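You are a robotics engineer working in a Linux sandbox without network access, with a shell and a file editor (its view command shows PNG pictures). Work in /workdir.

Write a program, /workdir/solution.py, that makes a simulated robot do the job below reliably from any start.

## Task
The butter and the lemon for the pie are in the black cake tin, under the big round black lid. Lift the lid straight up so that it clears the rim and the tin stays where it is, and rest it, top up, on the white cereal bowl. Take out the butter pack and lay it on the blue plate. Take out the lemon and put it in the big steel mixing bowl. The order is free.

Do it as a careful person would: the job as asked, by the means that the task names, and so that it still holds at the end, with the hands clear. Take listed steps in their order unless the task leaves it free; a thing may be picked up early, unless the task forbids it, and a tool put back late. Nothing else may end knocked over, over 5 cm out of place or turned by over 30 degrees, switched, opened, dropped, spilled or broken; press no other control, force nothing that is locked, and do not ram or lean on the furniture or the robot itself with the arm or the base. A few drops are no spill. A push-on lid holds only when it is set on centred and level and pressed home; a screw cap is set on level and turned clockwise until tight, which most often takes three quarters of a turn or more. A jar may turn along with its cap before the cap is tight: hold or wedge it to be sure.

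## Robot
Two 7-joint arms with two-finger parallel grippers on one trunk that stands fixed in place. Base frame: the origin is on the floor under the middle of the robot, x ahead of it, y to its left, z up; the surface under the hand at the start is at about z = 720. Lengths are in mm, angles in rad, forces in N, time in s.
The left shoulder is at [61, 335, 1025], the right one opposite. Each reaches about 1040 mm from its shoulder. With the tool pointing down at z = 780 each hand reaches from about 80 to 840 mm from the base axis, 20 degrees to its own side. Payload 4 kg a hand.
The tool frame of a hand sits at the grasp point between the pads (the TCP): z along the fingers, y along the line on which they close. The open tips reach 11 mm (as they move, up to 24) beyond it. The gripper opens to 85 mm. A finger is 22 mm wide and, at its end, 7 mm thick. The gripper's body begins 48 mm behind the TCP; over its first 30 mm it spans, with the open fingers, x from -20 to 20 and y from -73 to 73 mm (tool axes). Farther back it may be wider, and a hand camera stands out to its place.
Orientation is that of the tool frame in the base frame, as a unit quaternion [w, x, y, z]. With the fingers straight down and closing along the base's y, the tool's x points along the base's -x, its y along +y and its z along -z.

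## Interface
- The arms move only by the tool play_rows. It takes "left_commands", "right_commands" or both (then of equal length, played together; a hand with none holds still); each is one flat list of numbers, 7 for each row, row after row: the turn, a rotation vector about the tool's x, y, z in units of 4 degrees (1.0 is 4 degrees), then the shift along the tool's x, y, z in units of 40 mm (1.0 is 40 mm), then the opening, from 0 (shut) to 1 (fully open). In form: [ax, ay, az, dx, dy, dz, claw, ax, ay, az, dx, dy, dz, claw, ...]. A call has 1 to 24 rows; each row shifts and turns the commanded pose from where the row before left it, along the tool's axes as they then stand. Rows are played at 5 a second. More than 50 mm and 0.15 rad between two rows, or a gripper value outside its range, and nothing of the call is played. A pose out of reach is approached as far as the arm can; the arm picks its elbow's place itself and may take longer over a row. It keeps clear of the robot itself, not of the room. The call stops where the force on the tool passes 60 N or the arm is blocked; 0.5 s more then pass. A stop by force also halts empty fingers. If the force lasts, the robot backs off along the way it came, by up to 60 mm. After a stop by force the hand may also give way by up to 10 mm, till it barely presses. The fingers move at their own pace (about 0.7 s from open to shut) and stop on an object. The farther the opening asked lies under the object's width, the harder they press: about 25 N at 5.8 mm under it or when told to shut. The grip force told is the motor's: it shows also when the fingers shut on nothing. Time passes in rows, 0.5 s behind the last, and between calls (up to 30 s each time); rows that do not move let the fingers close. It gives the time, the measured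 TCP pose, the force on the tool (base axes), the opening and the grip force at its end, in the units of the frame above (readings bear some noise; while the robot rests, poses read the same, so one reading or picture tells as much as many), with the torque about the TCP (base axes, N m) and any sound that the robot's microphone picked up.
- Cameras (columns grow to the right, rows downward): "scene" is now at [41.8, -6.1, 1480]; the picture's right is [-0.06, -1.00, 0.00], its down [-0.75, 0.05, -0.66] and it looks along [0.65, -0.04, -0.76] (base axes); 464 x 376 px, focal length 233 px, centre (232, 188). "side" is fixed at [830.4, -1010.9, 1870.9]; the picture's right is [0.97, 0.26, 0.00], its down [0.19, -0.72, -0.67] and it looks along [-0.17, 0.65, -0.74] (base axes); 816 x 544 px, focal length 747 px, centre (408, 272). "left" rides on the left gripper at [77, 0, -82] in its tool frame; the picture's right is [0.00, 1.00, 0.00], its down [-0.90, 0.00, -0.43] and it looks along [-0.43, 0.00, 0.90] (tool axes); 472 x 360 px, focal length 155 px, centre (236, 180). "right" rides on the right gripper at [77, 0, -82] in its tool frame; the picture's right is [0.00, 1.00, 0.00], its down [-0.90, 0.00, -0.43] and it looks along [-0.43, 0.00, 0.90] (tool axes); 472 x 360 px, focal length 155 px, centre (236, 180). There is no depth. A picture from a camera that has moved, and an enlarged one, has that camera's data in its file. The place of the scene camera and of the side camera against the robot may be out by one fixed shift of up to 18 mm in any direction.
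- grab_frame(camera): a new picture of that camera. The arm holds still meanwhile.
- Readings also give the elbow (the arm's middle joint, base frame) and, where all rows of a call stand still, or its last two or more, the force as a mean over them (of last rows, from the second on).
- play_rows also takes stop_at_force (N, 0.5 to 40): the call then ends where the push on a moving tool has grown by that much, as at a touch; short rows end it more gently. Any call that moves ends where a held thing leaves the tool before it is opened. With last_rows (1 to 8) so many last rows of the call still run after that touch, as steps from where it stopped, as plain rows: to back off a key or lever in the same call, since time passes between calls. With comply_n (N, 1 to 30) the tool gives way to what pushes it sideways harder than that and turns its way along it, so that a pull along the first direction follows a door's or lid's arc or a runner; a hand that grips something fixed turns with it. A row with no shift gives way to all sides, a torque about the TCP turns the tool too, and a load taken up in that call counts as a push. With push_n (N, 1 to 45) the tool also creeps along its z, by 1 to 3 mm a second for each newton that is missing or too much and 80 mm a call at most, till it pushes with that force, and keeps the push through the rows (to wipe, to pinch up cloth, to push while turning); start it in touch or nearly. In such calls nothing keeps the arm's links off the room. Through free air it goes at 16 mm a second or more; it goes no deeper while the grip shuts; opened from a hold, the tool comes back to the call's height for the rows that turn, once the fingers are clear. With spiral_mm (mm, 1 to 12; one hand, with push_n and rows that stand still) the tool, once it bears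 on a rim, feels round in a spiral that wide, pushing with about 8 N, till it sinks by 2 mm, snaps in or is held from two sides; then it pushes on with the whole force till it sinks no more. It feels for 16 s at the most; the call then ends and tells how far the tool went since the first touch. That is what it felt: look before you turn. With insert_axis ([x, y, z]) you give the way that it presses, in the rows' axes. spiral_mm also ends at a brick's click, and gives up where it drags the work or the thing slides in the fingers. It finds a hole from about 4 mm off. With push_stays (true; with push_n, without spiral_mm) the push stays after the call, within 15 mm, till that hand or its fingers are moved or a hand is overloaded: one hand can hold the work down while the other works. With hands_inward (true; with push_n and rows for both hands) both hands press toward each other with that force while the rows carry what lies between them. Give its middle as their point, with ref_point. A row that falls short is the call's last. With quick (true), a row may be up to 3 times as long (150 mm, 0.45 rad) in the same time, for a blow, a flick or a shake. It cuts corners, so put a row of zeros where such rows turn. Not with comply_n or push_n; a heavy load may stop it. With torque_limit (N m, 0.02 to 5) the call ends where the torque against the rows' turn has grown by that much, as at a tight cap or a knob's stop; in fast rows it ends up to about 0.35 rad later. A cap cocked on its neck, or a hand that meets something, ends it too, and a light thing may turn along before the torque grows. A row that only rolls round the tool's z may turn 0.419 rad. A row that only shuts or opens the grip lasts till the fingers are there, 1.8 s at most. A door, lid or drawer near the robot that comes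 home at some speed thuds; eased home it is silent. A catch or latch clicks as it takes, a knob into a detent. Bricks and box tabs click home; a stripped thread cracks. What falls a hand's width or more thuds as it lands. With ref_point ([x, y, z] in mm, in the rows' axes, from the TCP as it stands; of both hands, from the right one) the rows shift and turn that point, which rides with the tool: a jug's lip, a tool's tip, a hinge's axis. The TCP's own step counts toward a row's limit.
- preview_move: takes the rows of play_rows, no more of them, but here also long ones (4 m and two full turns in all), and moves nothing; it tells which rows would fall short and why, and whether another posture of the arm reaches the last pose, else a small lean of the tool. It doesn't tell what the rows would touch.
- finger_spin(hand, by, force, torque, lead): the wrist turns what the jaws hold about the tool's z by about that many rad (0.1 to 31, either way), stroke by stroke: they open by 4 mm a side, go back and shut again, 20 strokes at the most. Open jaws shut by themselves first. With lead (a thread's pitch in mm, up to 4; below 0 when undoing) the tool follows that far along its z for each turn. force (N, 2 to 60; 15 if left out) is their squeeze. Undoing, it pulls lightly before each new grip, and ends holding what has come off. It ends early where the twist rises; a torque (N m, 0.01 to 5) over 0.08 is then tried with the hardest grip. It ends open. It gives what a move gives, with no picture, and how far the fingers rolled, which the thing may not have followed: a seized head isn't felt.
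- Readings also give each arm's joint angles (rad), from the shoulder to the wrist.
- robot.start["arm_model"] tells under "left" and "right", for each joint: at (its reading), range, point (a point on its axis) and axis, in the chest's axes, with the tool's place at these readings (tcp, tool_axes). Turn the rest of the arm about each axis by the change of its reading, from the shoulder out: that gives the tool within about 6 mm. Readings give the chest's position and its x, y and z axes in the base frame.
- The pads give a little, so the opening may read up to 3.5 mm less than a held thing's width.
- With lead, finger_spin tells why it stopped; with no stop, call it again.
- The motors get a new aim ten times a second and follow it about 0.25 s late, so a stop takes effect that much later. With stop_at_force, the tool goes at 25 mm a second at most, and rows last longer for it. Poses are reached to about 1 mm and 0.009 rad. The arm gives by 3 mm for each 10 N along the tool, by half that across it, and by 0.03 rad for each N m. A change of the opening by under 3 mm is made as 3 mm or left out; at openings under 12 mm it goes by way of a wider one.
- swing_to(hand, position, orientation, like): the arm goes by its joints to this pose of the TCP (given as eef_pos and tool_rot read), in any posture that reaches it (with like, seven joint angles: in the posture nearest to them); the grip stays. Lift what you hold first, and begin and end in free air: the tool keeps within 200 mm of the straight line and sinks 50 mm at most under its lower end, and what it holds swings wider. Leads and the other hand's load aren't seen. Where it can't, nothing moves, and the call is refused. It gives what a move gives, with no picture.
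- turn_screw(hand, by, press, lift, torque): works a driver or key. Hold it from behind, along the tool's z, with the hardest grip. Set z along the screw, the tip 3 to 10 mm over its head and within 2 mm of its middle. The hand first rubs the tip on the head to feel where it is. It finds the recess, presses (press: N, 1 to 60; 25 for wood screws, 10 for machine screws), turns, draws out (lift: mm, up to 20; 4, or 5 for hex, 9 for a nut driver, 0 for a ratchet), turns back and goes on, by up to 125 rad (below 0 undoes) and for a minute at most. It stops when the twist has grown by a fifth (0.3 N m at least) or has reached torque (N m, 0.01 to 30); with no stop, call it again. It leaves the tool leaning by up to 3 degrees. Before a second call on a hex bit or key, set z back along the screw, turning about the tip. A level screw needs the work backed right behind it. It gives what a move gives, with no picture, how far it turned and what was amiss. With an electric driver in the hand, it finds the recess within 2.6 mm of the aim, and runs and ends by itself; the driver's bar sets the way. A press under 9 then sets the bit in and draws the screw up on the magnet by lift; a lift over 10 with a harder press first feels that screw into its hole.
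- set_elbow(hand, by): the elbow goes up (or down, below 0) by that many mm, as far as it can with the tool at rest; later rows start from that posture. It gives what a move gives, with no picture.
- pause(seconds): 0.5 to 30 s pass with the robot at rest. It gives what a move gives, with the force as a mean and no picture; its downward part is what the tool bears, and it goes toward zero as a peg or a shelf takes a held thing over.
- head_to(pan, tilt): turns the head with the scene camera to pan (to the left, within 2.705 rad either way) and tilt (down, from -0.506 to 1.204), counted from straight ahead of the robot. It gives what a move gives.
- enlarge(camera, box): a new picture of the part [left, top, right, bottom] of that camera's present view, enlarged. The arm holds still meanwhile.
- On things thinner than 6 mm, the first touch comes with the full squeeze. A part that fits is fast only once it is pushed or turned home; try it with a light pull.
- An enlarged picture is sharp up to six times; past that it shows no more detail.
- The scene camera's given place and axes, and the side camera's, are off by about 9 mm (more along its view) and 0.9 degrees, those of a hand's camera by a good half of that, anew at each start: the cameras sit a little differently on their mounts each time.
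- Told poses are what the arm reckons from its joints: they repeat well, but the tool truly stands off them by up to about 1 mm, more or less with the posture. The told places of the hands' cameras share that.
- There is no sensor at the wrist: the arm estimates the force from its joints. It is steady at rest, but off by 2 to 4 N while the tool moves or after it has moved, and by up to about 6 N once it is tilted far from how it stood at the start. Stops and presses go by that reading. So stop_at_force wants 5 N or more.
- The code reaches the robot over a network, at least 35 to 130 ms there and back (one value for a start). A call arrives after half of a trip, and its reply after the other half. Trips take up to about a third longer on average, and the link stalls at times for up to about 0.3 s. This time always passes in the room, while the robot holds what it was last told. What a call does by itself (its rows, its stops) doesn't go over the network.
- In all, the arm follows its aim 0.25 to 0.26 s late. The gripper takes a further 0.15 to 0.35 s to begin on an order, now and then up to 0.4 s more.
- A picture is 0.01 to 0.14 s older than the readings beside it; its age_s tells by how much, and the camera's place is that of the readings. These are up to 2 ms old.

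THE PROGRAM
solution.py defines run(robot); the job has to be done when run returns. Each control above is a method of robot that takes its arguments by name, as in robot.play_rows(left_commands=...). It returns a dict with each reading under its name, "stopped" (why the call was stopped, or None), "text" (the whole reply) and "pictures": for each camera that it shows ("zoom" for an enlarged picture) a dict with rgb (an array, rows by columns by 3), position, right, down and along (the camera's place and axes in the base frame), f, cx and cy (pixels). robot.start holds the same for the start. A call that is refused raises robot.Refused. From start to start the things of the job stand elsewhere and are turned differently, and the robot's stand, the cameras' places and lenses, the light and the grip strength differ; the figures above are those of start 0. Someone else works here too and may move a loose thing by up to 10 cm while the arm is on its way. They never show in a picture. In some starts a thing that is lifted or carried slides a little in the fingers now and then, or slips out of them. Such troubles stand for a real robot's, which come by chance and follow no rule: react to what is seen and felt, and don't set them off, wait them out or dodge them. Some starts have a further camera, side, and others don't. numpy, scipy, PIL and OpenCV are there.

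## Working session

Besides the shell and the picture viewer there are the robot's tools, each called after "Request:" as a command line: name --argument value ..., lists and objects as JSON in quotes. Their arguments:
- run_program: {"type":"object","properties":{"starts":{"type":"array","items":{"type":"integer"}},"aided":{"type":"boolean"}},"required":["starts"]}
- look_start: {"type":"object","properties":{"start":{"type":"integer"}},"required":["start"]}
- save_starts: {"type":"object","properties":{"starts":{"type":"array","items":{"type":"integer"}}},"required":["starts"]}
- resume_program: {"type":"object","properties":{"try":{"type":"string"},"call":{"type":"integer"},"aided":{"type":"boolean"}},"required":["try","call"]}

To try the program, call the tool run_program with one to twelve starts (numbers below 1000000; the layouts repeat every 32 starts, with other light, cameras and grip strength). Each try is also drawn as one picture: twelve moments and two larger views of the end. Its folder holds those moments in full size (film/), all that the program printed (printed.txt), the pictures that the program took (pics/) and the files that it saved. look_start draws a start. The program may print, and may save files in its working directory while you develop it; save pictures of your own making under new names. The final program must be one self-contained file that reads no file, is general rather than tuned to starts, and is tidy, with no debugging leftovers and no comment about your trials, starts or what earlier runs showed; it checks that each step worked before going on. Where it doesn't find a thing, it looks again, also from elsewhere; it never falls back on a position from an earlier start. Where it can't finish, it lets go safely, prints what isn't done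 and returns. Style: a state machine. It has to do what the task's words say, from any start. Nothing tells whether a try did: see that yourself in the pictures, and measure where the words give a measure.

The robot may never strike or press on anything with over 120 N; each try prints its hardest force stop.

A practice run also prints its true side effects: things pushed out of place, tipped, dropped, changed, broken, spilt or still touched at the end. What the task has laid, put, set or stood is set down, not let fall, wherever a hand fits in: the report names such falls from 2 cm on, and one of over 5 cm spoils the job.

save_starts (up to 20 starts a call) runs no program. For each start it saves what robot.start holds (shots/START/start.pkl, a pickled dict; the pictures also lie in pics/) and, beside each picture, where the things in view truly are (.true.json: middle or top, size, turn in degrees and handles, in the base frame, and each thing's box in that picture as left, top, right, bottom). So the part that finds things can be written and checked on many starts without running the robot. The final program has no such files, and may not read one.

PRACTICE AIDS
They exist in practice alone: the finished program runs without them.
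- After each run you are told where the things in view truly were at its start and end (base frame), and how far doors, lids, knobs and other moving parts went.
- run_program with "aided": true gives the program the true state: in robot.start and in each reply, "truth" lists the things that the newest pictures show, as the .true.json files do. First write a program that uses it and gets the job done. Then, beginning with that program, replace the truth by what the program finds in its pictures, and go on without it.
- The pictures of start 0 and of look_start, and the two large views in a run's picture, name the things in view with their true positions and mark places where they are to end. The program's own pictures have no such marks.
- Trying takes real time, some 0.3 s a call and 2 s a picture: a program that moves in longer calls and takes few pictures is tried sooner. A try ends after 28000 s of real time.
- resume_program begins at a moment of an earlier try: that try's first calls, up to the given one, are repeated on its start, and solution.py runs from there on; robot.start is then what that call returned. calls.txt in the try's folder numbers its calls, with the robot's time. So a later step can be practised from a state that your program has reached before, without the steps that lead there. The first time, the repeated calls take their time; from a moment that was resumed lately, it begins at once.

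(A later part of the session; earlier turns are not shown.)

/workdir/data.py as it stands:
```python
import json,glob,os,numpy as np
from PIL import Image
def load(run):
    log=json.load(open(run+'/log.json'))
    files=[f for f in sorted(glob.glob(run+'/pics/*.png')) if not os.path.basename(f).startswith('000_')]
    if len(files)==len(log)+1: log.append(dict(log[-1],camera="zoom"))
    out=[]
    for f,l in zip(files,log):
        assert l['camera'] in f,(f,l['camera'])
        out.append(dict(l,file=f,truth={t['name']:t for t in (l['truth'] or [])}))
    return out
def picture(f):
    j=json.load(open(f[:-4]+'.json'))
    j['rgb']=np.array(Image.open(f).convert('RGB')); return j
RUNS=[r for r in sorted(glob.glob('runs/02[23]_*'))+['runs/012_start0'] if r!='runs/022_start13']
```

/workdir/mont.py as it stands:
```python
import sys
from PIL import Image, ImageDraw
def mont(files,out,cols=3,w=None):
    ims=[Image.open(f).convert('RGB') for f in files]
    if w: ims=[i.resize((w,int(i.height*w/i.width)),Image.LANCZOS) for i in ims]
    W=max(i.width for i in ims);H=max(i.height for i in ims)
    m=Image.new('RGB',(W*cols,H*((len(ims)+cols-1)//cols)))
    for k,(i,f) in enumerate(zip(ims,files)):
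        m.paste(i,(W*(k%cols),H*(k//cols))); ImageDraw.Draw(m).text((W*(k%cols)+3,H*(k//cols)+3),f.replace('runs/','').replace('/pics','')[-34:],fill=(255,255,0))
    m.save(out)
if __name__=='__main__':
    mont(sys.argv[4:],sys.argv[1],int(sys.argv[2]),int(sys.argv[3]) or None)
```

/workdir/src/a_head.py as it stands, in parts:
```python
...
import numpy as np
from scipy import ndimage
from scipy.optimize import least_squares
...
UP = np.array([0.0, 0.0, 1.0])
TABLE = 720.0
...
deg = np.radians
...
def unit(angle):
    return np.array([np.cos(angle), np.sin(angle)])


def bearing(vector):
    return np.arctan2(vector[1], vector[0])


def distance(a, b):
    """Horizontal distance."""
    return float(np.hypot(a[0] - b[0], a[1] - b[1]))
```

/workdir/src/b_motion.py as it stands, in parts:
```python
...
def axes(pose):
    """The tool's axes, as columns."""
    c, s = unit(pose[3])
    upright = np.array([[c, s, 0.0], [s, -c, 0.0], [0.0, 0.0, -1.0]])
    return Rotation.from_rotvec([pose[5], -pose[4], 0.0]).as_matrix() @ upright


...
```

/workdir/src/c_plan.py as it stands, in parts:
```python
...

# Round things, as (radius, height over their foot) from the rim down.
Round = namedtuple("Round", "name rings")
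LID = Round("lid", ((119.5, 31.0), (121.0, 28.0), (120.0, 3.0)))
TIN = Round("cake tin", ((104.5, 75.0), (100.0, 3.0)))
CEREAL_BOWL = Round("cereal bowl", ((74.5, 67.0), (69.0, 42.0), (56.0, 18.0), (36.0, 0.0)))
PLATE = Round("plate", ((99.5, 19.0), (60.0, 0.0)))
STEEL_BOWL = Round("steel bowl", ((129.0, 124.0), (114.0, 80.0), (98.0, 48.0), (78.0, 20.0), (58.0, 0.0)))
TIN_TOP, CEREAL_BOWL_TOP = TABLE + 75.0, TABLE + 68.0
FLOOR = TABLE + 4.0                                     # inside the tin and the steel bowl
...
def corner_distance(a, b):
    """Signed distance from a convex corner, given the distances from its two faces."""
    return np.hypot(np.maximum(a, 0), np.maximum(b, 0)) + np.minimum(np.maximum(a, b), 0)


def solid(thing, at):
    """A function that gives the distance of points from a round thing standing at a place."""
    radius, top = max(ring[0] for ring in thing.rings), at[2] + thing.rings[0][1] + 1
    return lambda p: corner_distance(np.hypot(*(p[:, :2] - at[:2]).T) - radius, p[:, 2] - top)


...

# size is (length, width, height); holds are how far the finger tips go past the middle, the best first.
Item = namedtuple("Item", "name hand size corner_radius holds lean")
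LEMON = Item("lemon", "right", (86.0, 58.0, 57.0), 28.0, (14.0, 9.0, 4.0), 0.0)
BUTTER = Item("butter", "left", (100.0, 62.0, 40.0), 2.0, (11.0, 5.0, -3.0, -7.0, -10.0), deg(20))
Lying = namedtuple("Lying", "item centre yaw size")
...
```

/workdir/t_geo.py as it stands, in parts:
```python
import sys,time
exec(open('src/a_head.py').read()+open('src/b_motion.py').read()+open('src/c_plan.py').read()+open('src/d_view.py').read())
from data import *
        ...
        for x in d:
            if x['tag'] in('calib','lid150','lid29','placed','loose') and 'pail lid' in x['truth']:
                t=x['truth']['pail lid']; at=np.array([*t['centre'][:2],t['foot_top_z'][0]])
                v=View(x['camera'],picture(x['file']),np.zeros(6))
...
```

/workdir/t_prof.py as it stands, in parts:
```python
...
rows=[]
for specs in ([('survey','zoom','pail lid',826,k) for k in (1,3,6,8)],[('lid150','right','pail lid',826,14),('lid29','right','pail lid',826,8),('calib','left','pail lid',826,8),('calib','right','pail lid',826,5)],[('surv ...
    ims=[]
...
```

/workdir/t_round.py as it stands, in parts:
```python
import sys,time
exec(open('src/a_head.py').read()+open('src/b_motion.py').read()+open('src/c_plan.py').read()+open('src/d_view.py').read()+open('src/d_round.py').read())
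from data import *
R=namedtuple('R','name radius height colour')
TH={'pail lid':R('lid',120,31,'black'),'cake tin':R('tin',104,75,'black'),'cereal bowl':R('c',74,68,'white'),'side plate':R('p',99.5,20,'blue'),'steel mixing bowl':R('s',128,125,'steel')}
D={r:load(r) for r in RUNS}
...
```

```bash
cd /workdir && python3 - <<'EOF'
import re
s=open('src/c_plan.py').read()
a=s.index('# Round things, as'); b=s.index('TIN_TOP, CEREAL_BOWL_TOP')
s=s[:a]+'''# A round thing shows circular edges, its outline first. An edge has a radius, a height over the
# thing's foot, and gets brighter (1) or darker (-1) outward, or either (0).
Round = namedtuple("Round", "name colour radius height edges")
LID = Round("lid", "black", 121.0, 32.0, ((120.3, 28.4, 1), (104.5, 31.7, 1), (100.0, 23.5, -1)))
TIN = Round("cake tin", "black", 105.0, 75.0, ((104.5, 74.0, 1),))
CEREAL_BOWL = Round("cereal bowl", "white", 75.0, 68.0, ((74.5, 67.0, 0),))
PLATE = Round("plate", "blue", 100.0, 20.0, ((99.5, 19.0, 0),))
STEEL_BOWL = Round("steel bowl", "steel", 130.0, 125.0, ((129.0, 124.0, 0),))
'''+s[b:]
s=s.replace('''    radius, top = max(ring[0] for ring in thing.rings), at[2] + thing.rings[0][1] + 1
    return lambda p: corner_distance(np.hypot(*(p[:, :2] - at[:2]).T) - radius, p[:, 2] - top)''','''    return lambda p: corner_distance(np.hypot(*(p[:, :2] - at[:2]).T) - thing.radius, p[:, 2] - at[2] - thing.height)''')
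open('src/c_plan.py','w').write(s)
EOF
cat > src/d_view.py <<'EOF'
# ---------------------------------------------------------------- pictures

class View:
    """A picture and its camera. The mount is the camera's error: a shift and a turn, in its own axes."""

    def __init__(self, camera, picture, mount):
        self.camera, self.mount = camera, mount
        self.rgb = np.asarray(picture["rgb"], np.float32)
        self.white = np.percentile(self.rgb.mean(axis=-1), 93)
        self.told_origin = np.array(picture["position"], float)
        self.told_axes = np.column_stack([picture[name] for name in ("right", "down", "along")]).astype(float)
        self.focal, self.centre = picture["f"], np.array([picture["cx"], picture["cy"]]) - 0.5

    def frame(self):
        return (self.told_origin + self.told_axes @ self.mount[:3],
                self.told_axes @ Rotation.from_rotvec(self.mount[3:]).as_matrix())

    def project(self, points):
        origin, turn = self.frame()
        seen = (points - origin) @ turn
        return self.centre + self.focal * seen[..., :2] / np.maximum(seen[..., 2:], 1.0)

    def on_level(self, pixels, z):
        """Where the rays through the pixels meet the level z."""
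        origin, turn = self.frame()
        rays = np.column_stack([(pixels - self.centre) / self.focal, np.ones(len(pixels))]) @ turn.T
        return origin + rays * ((z - origin[2]) / np.minimum(rays[:, 2], -0.05))[:, None]

    def mm_per_pixel(self, points):
        origin, turn = self.frame()
        return np.maximum((points - origin) @ turn[:, 2], 40.0) / self.focal

    def sample(self, points, blur=0.5):
        """The colours at a grid of points, and which of the points lie in the picture."""
        pixels = self.project(points).astype(np.float32)
        inside = ((pixels > 1) & (pixels < np.array(self.rgb.shape[1::-1]) - 2)).all(axis=-1)
        rgb = cv2.GaussianBlur(self.rgb, (0, 0), blur)
        return cv2.remap(rgb, pixels[..., 0], pixels[..., 1], cv2.INTER_LINEAR, borderMode=cv2.BORDER_REPLICATE), inside

    def likeness(self, colour, rgb):
        """How well each pixel suits a colour, from 0 to 1."""
        red, green, blue = np.moveaxis(rgb, -1, 0)
        if colour == "blue":
            return np.clip(((blue - red) / (blue + red + 12) - 0.2) / 0.15, 0, 1)
        if colour == "yellow":
            level = np.minimum(red, 1.25 * green)
            return np.clip(((level - blue) / (level + blue + 16) - 0.35) / 0.2, 0, 1)
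        level = rgb.mean(axis=-1) / self.white
        shade = {"black": (0.65 - level) / 0.25, "white": (level - 0.35) / 0.25, "steel": 1.0}[colour]
        saturation = np.ptp(rgb, axis=-1) / (rgb.max(axis=-1) + 25)
        return np.clip(shade, 0, 1) * np.clip((0.45 - saturation) / 0.2, 0, 1)

EOF
cat > src/d_round.py <<'EOF'

# ---------------------------------------------------------------- finding round things

GRID = 2.5
SPOKES = 120
Sighting = namedtuple("Sighting", "view thing at lift pixels score")


def ring_map(view, thing, edge, middle, reach):
    """Places about the middle, and for each how round the picture is there and how well its colour suits."""
    radius, height, _ = edge
    border, half = int(radius / GRID) + 4, int(reach / GRID)
    steps = GRID * np.arange(-half - border, half + border + 1)
    grid = middle + np.stack(np.broadcast_arrays(steps[:, None], steps[None, :], height), axis=-1)
    rgb, inside = view.sample(grid, max(0.5, 0.5 * GRID / view.mm_per_pixel(middle)))
    along_x, along_y = np.gradient(cv2.GaussianBlur(np.log(rgb + 25), (0, 0), 0.7), axis=(0, 1))
    slope = along_x + 1j * along_y
    grain = inside * (slope ** 2).sum(axis=-1) / ((np.abs(slope) ** 2).sum(axis=-1) + 0.0005)
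    steps = GRID * np.arange(-border, border + 1)
    offset = steps[:, None] + 1j * steps[None, :]
    ring, disc = np.exp(-0.5 * ((np.abs(offset) - radius) / GRID) ** 2), np.abs(offset) < 0.9 * radius

    def average(image, weights):
        return signal.fftconvolve(image, weights / np.abs(weights).sum(), mode="valid").real

    roundness = average(grain, ring * np.exp(-2j * np.angle(offset))) / np.maximum(average(inside, ring), 0.7)
    colour = average(inside * view.likeness(thing.colour, rgb), disc) / np.maximum(average(inside, disc), 0.7)
    return grid[border:-border, border:-border] - height * UP, roundness, colour


def trace(view, at, edge, window):
    """The pixels of an edge, sought within a window about its expected place, and the number of spokes in view."""
    radius, height, shade = edge
    angles, steps = np.linspace(0, 2 * np.pi, SPOKES, endpoint=False), np.linspace(-window, window, 41)
    points = at + height * UP + (radius + steps[:, None]) * np.column_stack([*unit(angles), 0 * angles])[:, None]
    rgb, inside = view.sample(points)
    rgb = ndimage.gaussian_filter(rgb, (0.7, 1, 0), mode=("wrap", "nearest", "nearest"))
    around, across = np.gradient(rgb, radius * angles, steps, axis=(0, 1))
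    strength = shade * across.mean(axis=-1) if shade else np.sqrt((across ** 2).mean(axis=-1))
    peak = np.argmax(strength * np.exp(-0.5 * (steps / window) ** 2), axis=1)
    found = np.arange(SPOKES), peak
    in_view = inside[found]
    clear = (in_view & (abs(steps[peak]) < window) & (strength[found] * view.mm_per_pixel(points[found]) > 0.8)
             & (strength[found] ** 2 > 4 * (around[found] ** 2).mean(axis=-1)))
    return view.project(points[found][clear]), in_view.sum()


def edge_errors(view, thing, at, pixels):
    """How many pixels each traced point lies off its edge, if the thing stands at that place."""
    errors = []
    for (radius, height, _), traced in zip(thing.edges, pixels):
        points = view.on_level(traced, at[2] + height)
        errors.append((np.hypot(*(points - at)[:, :2].T) - radius) / view.mm_per_pixel(points))
    return np.concatenate(errors)


def fit_round(view, thing, guess, colour):
    """Fit a thing to its edges. Its lift is how much higher than guessed it seems to stand, by its size."""
    at, pixel = guess, view.mm_per_pixel(guess + thing.height * UP)
    for window in (6 + pixel, 3 + pixel, 2 + pixel):
        pixels, in_view = zip(*(trace(view, at, edge, window) for edge in thing.edges))
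        at = least_squares(lambda a: np.append(edge_errors(view, thing, a, pixels), (a - guess) / 20), at,
                           loss="cauchy", f_scale=0.12 * window / pixel).x
    on_edge = np.abs(edge_errors(view, thing, at, pixels)) < 0.5 + 0.5 / pixel
    score = on_edge.sum() / max(sum(in_view), 0.7 * SPOKES * len(pixels)) * min(0.2 + 1.3 * colour, 1)
    top = thing.height * UP
    level = view.on_level(view.project(at + top)[None], guess[2] + thing.height)[0] - top
    return Sighting(view, thing, level, at[2] - guess[2], pixels, score)


def round_candidates(view, thing, middle, reach, others=()):
    """Sightings of a thing whose foot is at the level of the middle, the best first."""
    maps = [ring_map(view, thing, edge, middle, reach) for edge in thing.edges]
    places, _, colour = maps[0]
    scores = np.mean([roundness for _, roundness, _ in maps], axis=0) * (0.2 + colour)
    for other, at in others:
        scores[np.hypot(*(places - at)[..., :2].T).T < 0.7 * (thing.radius + other.radius)] = 0
    sightings = []
    for _ in range(4):
        best = np.unravel_index(np.argmax(scores), scores.shape)
        sightings.append(fit_round(view, thing, places[best], colour[best]))
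        scores[np.hypot(*(places - places[best])[..., :2].T).T < 10] = -1
    return sorted(sightings, key=lambda sighting: -sighting.score)


def calibrate(sightings):
    """Adjust the cameras' mounts so that all sightings of each thing agree. Gives the things' places and the worst misfit."""
    mounts = {s.view.camera: s.view.mount for s in sightings}
    places = {s.thing: s.at.copy() for s in sightings}
    spread = np.concatenate([[12.0] * 3 + [0.011] * 3 if camera == "scene" else [4.0] * 3 + [0.007] * 3 for camera in mounts])

    def errors(values):
        for mount, value in zip(mounts.values(), (values[:len(spread)] * spread).reshape(-1, 6)):
            mount[:] = value
        for at, value in zip(places.values(), values[len(spread):].reshape(-1, 2)):
            at[:2] = value
        return [edge_errors(s.view, s.thing, places[s.thing], s.pixels) for s in sightings]

    values = np.concatenate([0 * spread] + [at[:2] for at in places.values()])
    for scale in (3.0, 0.5):
        values = least_squares(lambda v: np.concatenate(errors(v) + [np.repeat(v[:len(spread)] / 4, 16)]), values,
                               loss="cauchy", f_scale=scale).x
    return places, max(np.median(np.abs(e)) for e in errors(values))

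EOF
sed -i 's/from scipy import ndimage/from scipy import ndimage, signal/' src/a_head.py
cat > src_all.py <<'EOF'
import glob
exec(''.join(open('src/'+f).read() for f in ('a_head.py','b_motion.py','c_plan.py','d_view.py','d_round.py','d_item.py') if glob.glob('src/'+f)))
from data import *
TN={LID:'pail lid',TIN:'cake tin',CEREAL_BOWL:'cereal bowl',PLATE:'side plate',STEEL_BOWL:'steel mixing bowl'}
def true_at(d,x,thing):
    name=TN[thing]; i=d.index(x)
    t=[y['truth'][name] for y in d[i::-1]+d[i:] if name in y['truth']][0]
    return np.array([*t['centre'][:2],t['foot_top_z'][0]],float)
def cam(x): return 'scene' if x['camera']=='zoom' else x['camera']
EOF
cat > t_cal.py <<'EOF'
from src_all import *
import time,pickle
out={}
for r in RUNS:
    t0=time.time()
    d=load(r); mounts={c:np.zeros(6) for c in ('left','right','scene')}
    x=[x for x in d if x['tag']=='survey' and x['camera']=='zoom'][0]
    v=View('scene',picture(x['file']),mounts['scene']); S=[]; line=r[-8:]; others=[]
    for th in (LID,PLATE,STEEL_BOWL,CEREAL_BOWL):
        c=round_candidates(v,th,np.array([650,50,TIN_TOP if th is LID else TABLE]),500,others)
        s=c[0]; rival=max([k.score for k in c if distance(k.at,s.at)>25]+[0])
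        line+=' | %.2f %.2f e%2.0f l%3.0f'%(s.score,rival,distance(s.at,true_at(d,x,th)),s.lift); S.append(s); others.append((th,s.at))
    t1=time.time()
    for y in d:
        if y['tag']=='calib':
            S.append(round_candidates(View(y['camera'],picture(y['file']),mounts[y['camera']]),LID,S[0].at,130)[0])
    t2=time.time()
    pl,mis=calibrate(S)
    line+=' || %.2f mis %.2f '%(min(s.score for s in S[4:]),mis)+' '.join('%.1f'%distance(pl[th],true_at(d,x,th)) for th in pl)
    print(line,'t %.1f %.1f %.1f'%(t1-t0,t2-t1,time.time()-t2)); out[r]=mounts
pickle.dump(out,open('mounts.pkl','wb'))
EOF
python3 t_cal.py
```

```text
_start10 | 0.82 0.00 e 7 l  9 | 0.92 0.00 e12 l  8 | 0.82 0.00 e 9 l-15 | 0.71 0.00 e10 l 14 || 0.95 mis 0.54 0.9 3.2 8.1 9.5 t 2.2 1.7 1.8
_start19 | 0.84 0.00 e20 l  1 | 0.79 0.00 e18 l -2 | 0.72 0.00 e20 l-17 | 0.94 0.57 e20 l-13 || 0.94 mis 0.38 1.2 3.0 10.2 4.4 t 1.8 1.9 0.7
2_start2 | 0.86 0.00 e14 l  8 | 0.86 0.00 e16 l  3 | 0.86 0.00 e17 l-17 | 0.93 0.00 e11 l 24 || 0.92 mis 0.39 1.2 5.9 10.9 3.9 t 1.4 2.3 1.4
_start31 | 0.81 0.31 e 5 l  4 | 0.77 0.00 e 5 l  0 | 0.75 0.00 e 3 l-21 | 0.69 0.00 e 6 l  8 || 0.95 mis 0.70 1.4 5.9 8.5 4.7 t 1.5 2.2 1.3
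2_start9 | 0.71 0.00 e13 l 26 | 0.82 0.00 e24 l 31 | 0.86 0.00 e35 l 11 | 0.75 0.00 e20 l 19 || 0.94 mis 0.36 0.9 5.1 12.8 8.6 t 1.4 1.7 1.2
3_start1 | 0.71 0.00 e25 l-19 | 0.78 0.00 e33 l-26 | 0.80 0.00 e28 l-32 | 0.90 0.00 e17 l-27 || 0.91 mis 0.55 1.1 2.0 4.3 4.9 t 1.4 2.7 3.5
_start11 | 0.87 0.00 e30 l 10 | 0.82 0.00 e34 l  8 | 0.88 0.00 e34 l-23 | 0.80 0.56 e29 l-12 || 0.94 mis 0.55 1.2 4.6 3.8 1.6 t 1.9 1.9 1.1
_start12 | 0.79 0.00 e14 l -4 | 0.61 0.00 e18 l -1 | 0.87 0.00 e17 l-29 | 0.84 0.64 e14 l  8 || 0.95 mis 0.95 0.8 2.1 6.4 1.0 t 1.2 2.1 1.5
_start13 | 0.83 0.00 e21 l  8 | 0.95 0.00 e24 l  5 | 0.92 0.00 e19 l-24 | 0.88 0.59 e20 l -3 || 0.97 mis 0.61 0.8 0.6 8.8 3.7 t 1.2 1.8 1.4
_start14 | 0.83 0.00 e10 l  7 | 0.72 0.47 e13 l  7 | 0.87 0.00 e 7 l-22 | 0.72 0.00 e 7 l-14 || 0.95 mis 0.42 0.8 6.8 13.8 8.4 t 1.9 2.1 1.3
_start15 | 0.84 0.00 e30 l  2 | 0.87 0.00 e34 l -2 | 0.72 0.00 e35 l -4 | 0.95 0.57 e30 l-16 || 0.96 mis 1.13 0.9 3.4 4.9 2.1 t 1.9 1.7 3.8
3_start3 | 0.75 0.00 e15 l 10 | 0.93 0.00 e14 l  8 | 0.93 0.00 e29 l 15 | 0.75 0.00 e20 l  4 || 0.38 mis 0.62 0.6 4.6 8.9 4.0 t 1.4 2.2 1.1
3_start4 | 0.84 0.00 e34 l  6 | 0.93 0.00 e39 l  6 | 0.86 0.00 e41 l -7 | 0.94 0.67 e34 l  1 || 0.95 mis 0.46 0.7 1.7 10.4 3.4 t 1.5 2.1 1.4
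3_start5 | 0.92 0.00 e 6 l  7 | 0.85 0.00 e 8 l  3 | 0.87 0.00 e 9 l  4 | 0.69 0.00 e 4 l  9 || 0.94 mis 2.06 1.4 4.3 5.5 5.4 t 1.6 2.5 1.0
3_start6 | 0.82 0.00 e31 l 28 | 0.86 0.00 e41 l 31 | 0.80 0.00 e50 l  6 | 0.93 0.00 e29 l 21 || 0.95 mis 0.59 1.3 2.2 6.2 2.1 t 1.4 1.6 1.0
3_start7 | 0.79 0.00 e13 l -3 | 0.90 0.00 e13 l -3 | 0.84 0.00 e16 l -1 | 0.87 0.00 e15 l-10 || 0.94 mis 0.33 0.9 1.7 2.4 3.9 t 1.5 1.7 2.6
3_start8 | 0.81 0.00 e14 l 21 | 0.74 0.00 e28 l 20 | 0.90 0.00 e33 l  5 | 0.92 0.65 e15 l  7 || 0.98 mis 0.38 0.7 11.2 10.8 2.6 t 1.6 2.1 0.8
2_start0 | 0.87 0.00 e13 l 14 | 0.76 0.00 e11 l 14 | 0.88 0.00 e10 l-21 | 0.91 0.56 e16 l -4 || 0.95 mis 1.03 1.9 5.8 11.1 2.9 t 1.5 1.9 1.7
```

```bash
cd /workdir && cat > t_geo2.py <<'EOF'
from src_all import *
import pickle
M=pickle.load(open('mounts.pkl','rb'))
D={r:load(r) for r in RUNS}
# oriented edge evidence as a function of (radius,height), averaged over many hand views
def evidence(thing,tags,radii,heights,cams=('left','right')):
    acc=np.zeros((len(heights),len(radii))); sg=acc.copy(); n=acc.copy()
    ang=np.linspace(0,2*np.pi,120,endpoint=False); out=np.column_stack([*unit(ang),0*ang]); cnt=0
    for r,d in D.items():
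        for x in d:
            if x['tag'] in tags and x['camera'] in cams and TN[thing] in x['truth']:
                v=View(cam(x),picture(x['file']),M[r][cam(x)]); at=true_at(d,x,thing); cnt+=1
                for i,h in enumerate(heights):
                    rgb,ins=v.sample(at+h*UP+radii[:,None]*out[:,None])
                    a,c=np.gradient(rgb,ang*radii.mean(),radii,axis=(0,1))
                    c2=(c**2).mean(-1);a2=(a**2).mean(-1)
                    w=np.sqrt(c2)/(np.sqrt(c2).max(1,keepdims=True)+1)*(c2>4*a2)*ins
                    acc[i]+=w.sum(0); sg[i]+=(w*np.sign(c.mean(-1))).sum(0); n[i]+=ins.sum(0)
    acc/=n; sg/=n
    pk=(acc==ndimage.maximum_filter(acc,(7,7)))
    L=sorted([(acc[i,j],radii[j],heights[i],sg[i,j]) for i,j in zip(*np.nonzero(pk))],reverse=True)[:5]
    print(thing.name,cnt,[tuple(np.round(l,2).tolist()) for l in L])
    return cv2.resize((255*acc/acc.max()).astype(np.uint8),(320,200),interpolation=cv2.INTER_NEAREST)
ims=[evidence(TIN,('tin view','hover lemon','hover butter','shifted'),np.arange(90,115,.5),np.arange(64,82,1.)),
evidence(CEREAL_BOWL,('calib','lid150'),np.arange(60,85,.5),np.arange(56,76,1.)),
evidence(PLATE,('calib','lid150','butter put','held butter','tin view'),np.arange(85,110,.5),np.arange(10,28,1.)),
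evidence(STEEL_BOWL,('over steel','lemon put','calib','lid150'),np.arange(113,138,.5),np.arange(112,132,1.))]
Image.fromarray(np.hstack(ims)).save('v/a.png')
EOF
python3 t_geo2.py; python3 -c "
from data import *
from mont import mont
d=load('runs/023_start3'); e=load('runs/023_start8')
f=[x['file'] for x in d if x['tag']=='calib']+[x['file'] for x in e if x['tag'] in('tin view','hover lemon','hover butter','shifted','held lemon','over steel','lemon put','held butter')][:9]
mont(f,'v/b.png',3,472)
"
```

```text
cake tin 96 [(0.57, 105.0, 74.0, 0.52), (0.14, 99.5, 68.0, 0.14), (0.1, 114.5, 81.0, -0.01), (0.09, 109.5, 81.0, -0.0), (0.03, 94.0, 64.0, 0.01)]
cereal bowl 144 [(0.45, 75.0, 68.0, -0.32), (0.22, 84.5, 57.0, 0.01)]
plate 196 [(0.51, 99.0, 20.0, 0.22), (0.32, 109.5, 10.0, 0.22), (0.32, 107.5, 10.0, 0.22), (0.09, 85.0, 10.0, -0.06)]
steel bowl 176 [(0.37, 129.5, 125.0, 0.24), (0.33, 124.0, 120.0, 0.24), (0.32, 137.5, 113.0, 0.15), (0.29, 129.0, 112.0, 0.2), (0.15, 137.5, 130.0, 0.03)]
```

View /workdir/v/b.png

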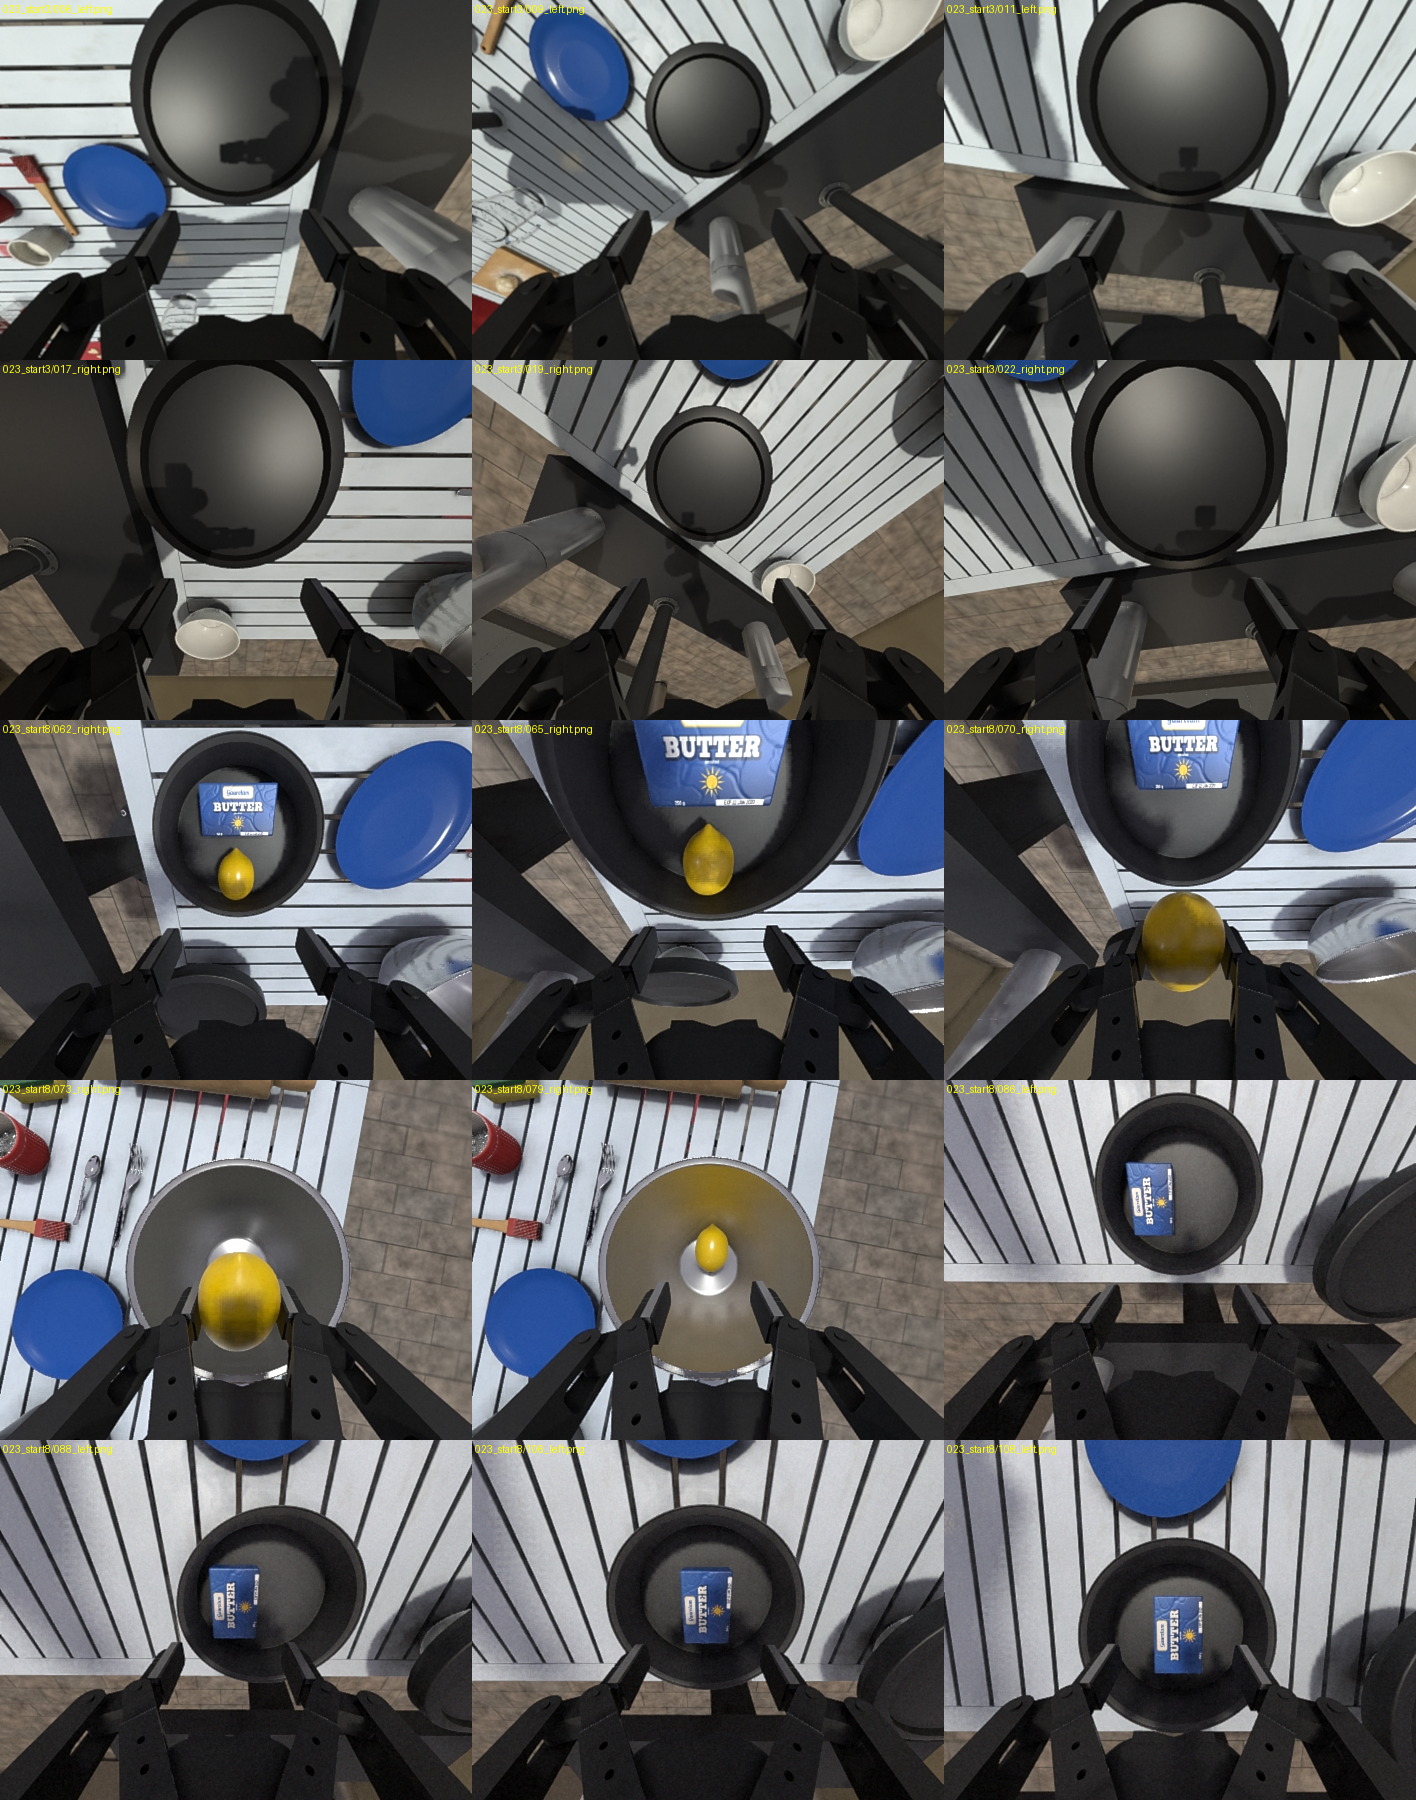

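```bash
cd /workdir && python3 - <<'EOF'
s=open('src/c_plan.py').read()
s=s.replace('((104.5, 74.0, 1),))','((105.0, 74.5, 1),))').replace('((74.5, 67.0, 0),))','((75.0, 68.0, 0),))').replace('((99.5, 19.0, 0),))','((99.3, 20.0, 0),))').replace('((129.0, 124.0, 0),))','((129.5, 125.0, 0), (124.0, 120.0, 0)))')
s=s.replace('''# size is (length, width, height); holds are how far the finger tips go past the middle, the best first.
Item = namedtuple("Item", "name hand size corner_radius holds lean")
LEMON = Item("lemon", "right", (86.0, 58.0, 57.0), 28.0, (14.0, 9.0, 4.0), 0.0)
BUTTER = Item("butter", "left", (100.0, 62.0, 40.0), 2.0, (11.0, 5.0, -3.0, -7.0, -10.0), deg(20))''','''# Sizes are (length, width, height) for each way of lying; holds are how far the finger tips go past the middle.
Item = namedtuple("Item", "name colour hand sizes corner_radius holds lean")
LEMON = Item("lemon", "yellow", "right", ((86.0, 58.0, 57.0),), 28.0, (14.0, 9.0, 4.0), 0.0)
BUTTER = Item("butter", "blue", "left", ((100.0, 62.0, 40.0), (100.0, 40.0, 62.0)), 2.0,
              (11.0, 5.0, -3.0, -7.0, -10.0), deg(20))''')
open('src/c_plan.py','w').write(s)
s=open('src/d_view.py').read()
s=s.replace('(0.65 - level) / 0.25','(0.8 - level) / 0.3')
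open('src/d_view.py','w').write(s)
EOF
cat > src/d_item.py <<'EOF'

# ---------------------------------------------------------------- finding the lemon and the butter

COMPASS = unit(deg(np.arange(0, 360, 10)))


def skin(item, size):
    """Points on the item's surface, about its middle."""
    if item is BUTTER:
        return np.array(list(itertools.product((-0.49, 0.49), repeat=3))) * size
    around, along = (a.ravel() for a in np.meshgrid(deg(np.arange(0, 360, 15)), deg(np.arange(-90, 91, 10))))
    return np.column_stack([0.47 * np.sin(along), *(0.5 * np.cos(along) * unit(around))]) * size


def fit_item(view, item, size, hull, floor):
    """Fit the item, lying on a level, to a blob's outline. Gives the misfit in mm and how it lies."""
    z, points = floor + size[2] / 2, skin(item, size)
    extent = (hull @ COMPASS).max(axis=0) + 0.5
    flat = view.on_level(hull, z)[:, :2]

    def errors(v):
        outline = view.project(np.array([v[0], v[1], z]) + Rotation.from_rotvec(v[2] * UP).apply(points))
        return (outline @ COMPASS).max(axis=0) - extent

    guesses = [np.array([*(flat.min(axis=0) + flat.max(axis=0)) / 2, yaw]) for yaw in deg(np.arange(0, 180, 15))]
    guess = min(guesses, key=lambda v: np.abs(errors(v)).sum())
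    x, y, yaw = least_squares(errors, guess, loss="soft_l1", f_scale=0.7, x_scale=[1, 1, 0.03]).x
    centre = np.array([x, y, z])
    return np.abs(errors([x, y, yaw])).mean() * view.mm_per_pixel(centre), Lying(item, centre, yaw, size)


def item_candidates(view, item, floor, allowed):
    """Fits of the item to the blobs of its colour among the allowed pixels, the best first."""
    mask = allowed & (view.likeness(item.colour, cv2.GaussianBlur(view.rgb, (0, 0), 0.8)) > 0.5)
    mask = ndimage.binary_opening(ndimage.binary_closing(mask))
    fits = []
    for contour in cv2.findContours(mask.astype(np.uint8), cv2.RETR_EXTERNAL, cv2.CHAIN_APPROX_SIMPLE)[0]:
        hull = cv2.convexHull(contour)[:, 0].astype(float)
        area = cv2.contourArea(view.on_level(hull, floor + 25)[:, :2].astype(np.float32))
        if 2000 < area < 16000:
            fits += [fit_item(view, item, size, hull, floor) for size in item.sizes]
    return sorted(fits, key=lambda fit: fit[0])


def disc_mask(view, thing, at, inset=0.0):
    """The pixels that look through a round thing's rim."""
    rows, columns = np.indices(view.rgb.shape[:2])
    points = view.on_level(np.column_stack([columns.ravel(), rows.ravel()]), at[2] + thing.height)
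    return (np.hypot(*(points - at)[:, :2].T) < thing.radius - inset).reshape(rows.shape)

EOF
cat > t_cal.py <<'EOF'
from src_all import *
import time,pickle
out={}
for r in RUNS:
    d=load(r); mounts={c:np.zeros(6) for c in ('left','right','scene')}
    x=[x for x in d if x['tag']=='survey' and x['camera']=='zoom'][0]
    v=View('scene',picture(x['file']),mounts['scene']); S={}; line=r[-8:]; others=[]
    for th in (LID,PLATE,STEEL_BOWL,CEREAL_BOWL):
        c=round_candidates(v,th,np.array([650,50,TIN_TOP if th is LID else TABLE]),500,others)
        s=c[0]; rival=max([k.score for k in c if distance(k.at,s.at)>25]+[0])
        line+=' | %.2f %.2f l%3.0f'%(s.score,rival,s.lift); S[th]=s; others.append((th,s.at))
    C=[]; B=[]
    for y in d:
        if y['tag']=='calib':
            w=View(y['camera'],picture(y['file']),mounts[y['camera']])
            C.append(round_candidates(w,LID,S[LID].at,130)[0])
            B.append(round_candidates(w,CEREAL_BOWL,S[CEREAL_BOWL].at,70)[0])
    b=max(B,key=lambda s:s.score)
    pl,mis=calibrate(C+[S[LID],S[CEREAL_BOWL],b])
    line+=' || %.2f b%.2f mis %.2f '%(min(s.score for s in C),b.score,mis)+' '.join('%.1f'%distance(pl[th],true_at(d,x,th)) for th in pl)
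    for th in (CEREAL_BOWL,PLATE,STEEL_BOWL):
        s=round_candidates(v,th,S[th].at,70)[0]; line+=' %.1f/%.0f'%(distance(s.at,true_at(d,x,th)),s.lift)
    print(line); out[r]=mounts
pickle.dump(out,open('mounts.pkl','wb'))
EOF
cat > t_item.py <<'EOF'
from src_all import *
import pickle,collections
M=pickle.load(open('mounts.pkl','rb'))
res=collections.defaultdict(list)
for r in RUNS:
    d=load(r)
    for x in d:
        if x['tag'] in ('tin view','hover lemon','hover butter','shifted','open') and x['camera']!='scene' and 'cake tin' in x['truth']:
            v=View(cam(x),picture(x['file']),M[r][cam(x)]); tin=true_at(d,x,TIN)
            s=round_candidates(v,TIN,tin,130)[0]
            res[x['tag'],x['camera'],'tin'].append((distance(s.at,tin),s.score,s.lift,0))
            for it,n in ((LEMON,'lemon'),(BUTTER,'butter pack')):
                t=x['truth'].get(n)
                if not t or distance(t['centre'],tin)>100: continue
                c=item_candidates(v,it,FLOOR,disc_mask(v,TIN,s.at))
                if not c: res[x['tag'],x['camera'],n].append((np.nan,)*4); continue
                m,l=c[0]
                if 'corners' in t:
                    k=np.array(t['corners']); yaw=bearing(max((a-b for a in k for b in k),key=np.linalg.norm))
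                else: yaw=deg(t['yaw'])
                e=l.centre[:2]-t['centre'][:2]
                res[x['tag'],x['camera'],n].append((abs(e@unit(yaw+np.pi/2)),m,abs(e@unit(yaw)),abs((np.degrees(l.yaw-yaw)+90)%180-90)+100*(l.size!=it.sizes[0])))
for k,a in res.items():
    a=np.array(a); print(k,len(a),'nan',np.isnan(a[:,0]).sum(),'min',np.round(np.nanmin(a,0),1),'med',np.round(np.nanmedian(a,0),1),'max',np.round(np.nanmax(a,0),1))
EOF
python3 t_cal.py; python3 t_item.py 2>&1 | grep -v Warn
```

```text
_start10 | 0.82 0.00 l  9 | 0.92 0.00 l  8 | 0.85 0.00 l 12 | 0.72 0.00 l 13 || 0.95 b0.88 mis 0.37 0.9 2.0 1.9/-1 1.2/-4 0.7/-3
_start19 | 0.84 0.00 l  1 | 0.78 0.00 l -1 | 0.80 0.00 l-13 | 0.94 0.62 l-18 || 0.94 b1.00 mis 0.26 1.2 1.4 2.0/-14 1.5/-4 4.1/-8
2_start2 | 0.86 0.00 l  8 | 0.85 0.00 l  3 | 0.85 0.00 l 11 | 0.92 0.00 l 20 || 0.92 b0.94 mis 0.34 1.2 1.5 1.6/5 2.9/-6 5.1/-6
_start31 | 0.81 0.31 l  4 | 0.78 0.00 l  1 | 0.78 0.00 l -0 | 0.70 0.00 l  3 || 0.95 b0.91 mis 0.31 1.4 0.3 0.3/-2 3.1/-4 4.6/-6
2_start9 | 0.71 0.00 l 26 | 0.84 0.00 l 29 | 0.88 0.00 l 34 | 0.73 0.00 l 16 || 0.94 b0.93 mis 0.64 0.9 2.6 3.2/-14 3.3/4 4.3/5
3_start1 | 0.71 0.00 l-19 | 0.77 0.00 l-28 | 0.79 0.00 l-25 | 0.92 0.00 l-32 || 0.91 b1.00 mis 0.54 1.2 2.9 2.9/-10 3.2/-8 0.5/-1
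_start11 | 0.87 0.00 l 10 | 0.82 0.00 l 11 | 0.84 0.00 l  4 | 0.81 0.57 l-17 || 0.94 b0.86 mis 1.26 1.2 1.8 3.0/-13 4.2/-2 3.7/3
_start12 | 0.79 0.00 l -4 | 0.61 0.00 l -3 | 0.79 0.00 l -3 | 0.84 0.55 l  3 || 0.95 b0.99 mis 0.28 0.8 0.6 0.6/1 3.3/-1 2.5/-3
_start13 | 0.83 0.00 l  8 | 0.94 0.59 l  5 | 0.89 0.00 l  5 | 0.89 0.60 l -9 || 0.97 b0.95 mis 0.40 0.9 3.7 3.8/-11 6.6/-9 9.1/-3
_start14 | 0.83 0.00 l  7 | 0.72 0.00 l  6 | 0.78 0.00 l  2 | 0.67 0.00 l-15 || 0.95 b0.76 mis 0.42 0.8 2.7 1.4/-16 0.9/-3 4.0/-0
_start15 | 0.86 0.00 l  2 | 0.88 0.00 l -2 | 0.81 0.00 l -7 | 0.96 0.62 l-23 || 0.96 b0.84 mis 1.64 1.5 0.5 1.5/-16 6.2/-5 2.8/-3
3_start3 | 0.94 0.00 l 10 | 0.93 0.00 l  8 | 0.89 0.00 l 10 | 0.76 0.00 l -1 || 0.38 b0.95 mis 0.62 0.6 0.3 0.7/-8 3.3/-5 0.3/-2
3_start4 | 0.84 0.00 l  6 | 0.92 0.00 l  4 | 0.81 0.00 l 15 | 0.93 0.67 l -4 || 0.95 b0.95 mis 0.43 0.7 1.7 1.7/-11 3.6/-4 2.2/1
3_start5 | 0.92 0.00 l  7 | 0.84 0.00 l  3 | 0.80 0.00 l -1 | 0.65 0.00 l 21 || 0.94 b0.87 mis 2.02 1.4 5.2 7.2/-2 5.5/-6 9.9/-11
3_start6 | 0.82 0.00 l 29 | 0.84 0.00 l 29 | 0.77 0.00 l 32 | 0.92 0.00 l 16 || 0.95 b0.89 mis 0.45 1.2 2.0 2.3/-10 3.8/-3 1.6/2
3_start7 | 0.79 0.00 l -3 | 0.90 0.00 l -3 | 0.79 0.00 l -4 | 0.77 0.00 l -2 || 0.94 b0.97 mis 0.33 0.9 2.6 3.9/-15 0.5/-0 2.6/-3
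3_start8 | 0.81 0.00 l 21 | 0.73 0.00 l 22 | 0.87 0.00 l 29 | 0.93 0.57 l  2 || 0.98 b0.89 mis 0.39 0.8 1.3 1.2/-11 3.1/4 8.2/7
2_start0 | 0.87 0.00 l 14 | 0.76 0.00 l 15 | 0.85 0.00 l  6 | 0.88 0.52 l-11 || 0.95 b0.97 mis 1.03 1.9 2.2 1.7/-12 3.7/1 5.5/-1
('tin view', 'right', 'tin') 16 nan 0 min [ 0.6  1.  -1.8  0. ] med [ 1.3  1.  -0.9  0. ] max [ 3.8  1.  -0.5  0. ]
('tin view', 'right', 'lemon') 16 nan 0 min [0.  1.1 0.1 0.5] med [0.5 2.1 0.7 1.8] max [6.  3.2 2.2 3.9]
('tin view', 'right', 'butter pack') 16 nan 0 min [  0.8  15.1  18.3 100.3] med [  3.6  19.3  30.8 103.5] max [  7.   21.6  40.5 106.8]
('hover lemon', 'right', 'tin') 16 nan 0 min [ 0.7  0.8 -0.8  0. ] med [ 1.3  0.9 -0.4  0. ] max [4.3 1.  0.8 0. ]
('hover lemon', 'right', 'lemon') 16 nan 0 min [0.  1.4 0.1 0.1] med [0.5 2.1 1.3 1.7] max [6.3 3.8 2.5 3. ]
('hover lemon', 'right', 'butter pack') 16 nan 1 min [2.6 1.8 0.  0.1] med [ 19.   19.3   8.5 118.2] max [ 40.7  22.6  50.5 134.5]
('tin view', 'left', 'tin') 16 nan 0 min [ 0.5  0.9 -1.5  0. ] med [ 1.1  0.9 -1.   0. ] max [ 2.1  1.  -0.6  0. ]
('tin view', 'left', 'butter pack') 16 nan 0 min [  7.   15.2  36.8 147.1] med [  9.1  16.8  38.8 157.9] max [ 11.4  18.2  42.8 158.7]
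('hover butter', 'left', 'tin') 32 nan 0 min [ 0.3  0.8 -1.6  0. ] med [ 1.3  0.9 -0.8  0. ] max [ 2.8  0.9 -0.2  0. ]
('hover butter', 'left', 'butter pack') 32 nan 0 min [0.  1.3 0.8 0.1] med [  2.1  18.9  17.2 103. ] max [ 14.5  23.1  62.3 189. ]
('shifted', 'left', 'tin') 16 nan 0 min [ 0.3  0.8 -1.4  0. ] med [ 1.3  0.9 -0.9  0. ] max [ 2.1  0.9 -0.5  0. ]
('shifted', 'left', 'butter pack') 16 nan 0 min [0.3 1.1 0.1 0.1] med [  1.3  18.8  11.  100.9] max [  5.8  20.3  61.2 109.4]
('open', 'zoom', 'tin') 4 nan 0 min [  1.1   0.7 -14.3   0. ] med [ 1.8  0.8 -5.5  0. ] max [ 4.4  0.9 11.2  0. ]
('open', 'zoom', 'lemon') 4 nan 0 min [0.1 1.1 1.1 1.2] med [2.2 1.4 1.5 4.5] max [ 4.   1.5  2.9 12.4]
('open', 'zoom', 'butter pack') 4 nan 2 min [  4.   16.5  19.2 105.7] med [  9.1  17.8  24.4 130.9] max [ 14.1  19.1  29.5 156.1]
```

```bash
cd /workdir && cat > t_dbg.py <<'EOF'
from src_all import *
import pickle
M=pickle.load(open('mounts.pkl','rb'))
ims=[]
for r in RUNS[:12]:
    d=load(r)
    for x in [x for x in d if x['tag']=='tin view' and x['camera']=='left']:
        v=View(cam(x),picture(x['file']),M[r][cam(x)]); t=x['truth']['butter pack']
        c=v.project(np.array(t['centre'],float)).astype(int)
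        crop=v.rgb[c[1]-55:c[1]+55,c[0]-55:c[0]+55]
        m=v.likeness('blue',cv2.GaussianBlur(crop,(0,0),.8))
        ims.append(cv2.resize(np.vstack([crop,np.repeat(255*m[...,None],3,2)]).astype(np.uint8),None,fx=1.4,fy=1.4))
top=np.hstack(ims[:10])
ims=[]
for r in ('runs/023_start3','runs/023_start5','runs/023_start15'):
    d=load(r); x=d[1]; m={c:np.zeros(6) for c in ('left','right','scene')}
    v=View('scene',picture(x['file']),m['scene'])
    S=[round_candidates(v,th,true_at(d,x,th),70)[0] for th in (LID,CEREAL_BOWL)]
    for y in d:
        if y['tag']=='calib': S.append(round_candidates(View(y['camera'],picture(y['file']),m[y['camera']]),LID,S[0].at,130)[0])
    pl,_=calibrate(S)
    print(r,[(round(s.score,2),round(s.lift),round(float(np.median(abs(edge_errors(s.view,s.thing,pl[s.thing],s.pixels)))),2)) for s in S])
    for s in (S[1],min(S[2:],key=lambda s:s.score)):
        c=s.view.project(s.at+s.thing.height*UP); R=s.thing.radius/s.view.mm_per_pixel(s.at+s.thing.height*UP)*1.4; k=128/R
        A=np.array([[k,0,128-k*c[0]],[0,k,128-k*c[1]]]); im=cv2.warpAffine((255*(s.view.rgb/255)**.7).astype(np.uint8),A,(256,256))
        for p in np.vstack(s.pixels): cv2.circle(im,tuple((A@[*p,1]).round().astype(int).tolist()),1,(255,0,0),-1)
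        ims.append(im)
b=np.hstack(ims); W=max(top.shape[1],b.shape[1])
Image.fromarray(np.vstack([np.pad(a,((0,0),(0,W-a.shape[1]),(0,0))) for a in (top,b)])).save('v/a.png')
EOF
python3 t_dbg.py
```

```text
runs/023_start3 [(np.float64(0.94), 10, 0.16), (np.float64(0.78), -2, 0.44), (np.float64(0.92), 6, 0.24), (np.float64(0.99), 5, 0.25), (np.float64(0.94), 7, 0.25), (np.float64(0.38), 0, 0.62), (np.float64(0.99), 12, 0.11), (np.float64(0.94), 12, 0.25)]
runs/023_start5 [(np.float64(0.92), 7, 0.18), (np.float64(0.65), 2, 0.44), (np.float64(0.94), -3, 0.17), (np.float64(0.99), -3, 0.09), (np.float64(0.94), -2, 0.13), (np.float64(0.94), 9, 2.06), (np.float64(0.98), 9, 0.13), (np.float64(0.94), 9, 0.19)]
runs/023_start15 [(np.float64(0.86), 2, 0.21), (np.float64(0.95), -22, 0.49), (np.float64(0.96), -3, 0.33), (np.float64(1.0), -4, 0.23), (np.float64(0.96), -3, 0.25), (np.float64(0.98), 5, 0.21), (np.float64(1.0), 4, 0.09), (np.float64(0.97), 5, 1.13)]
```

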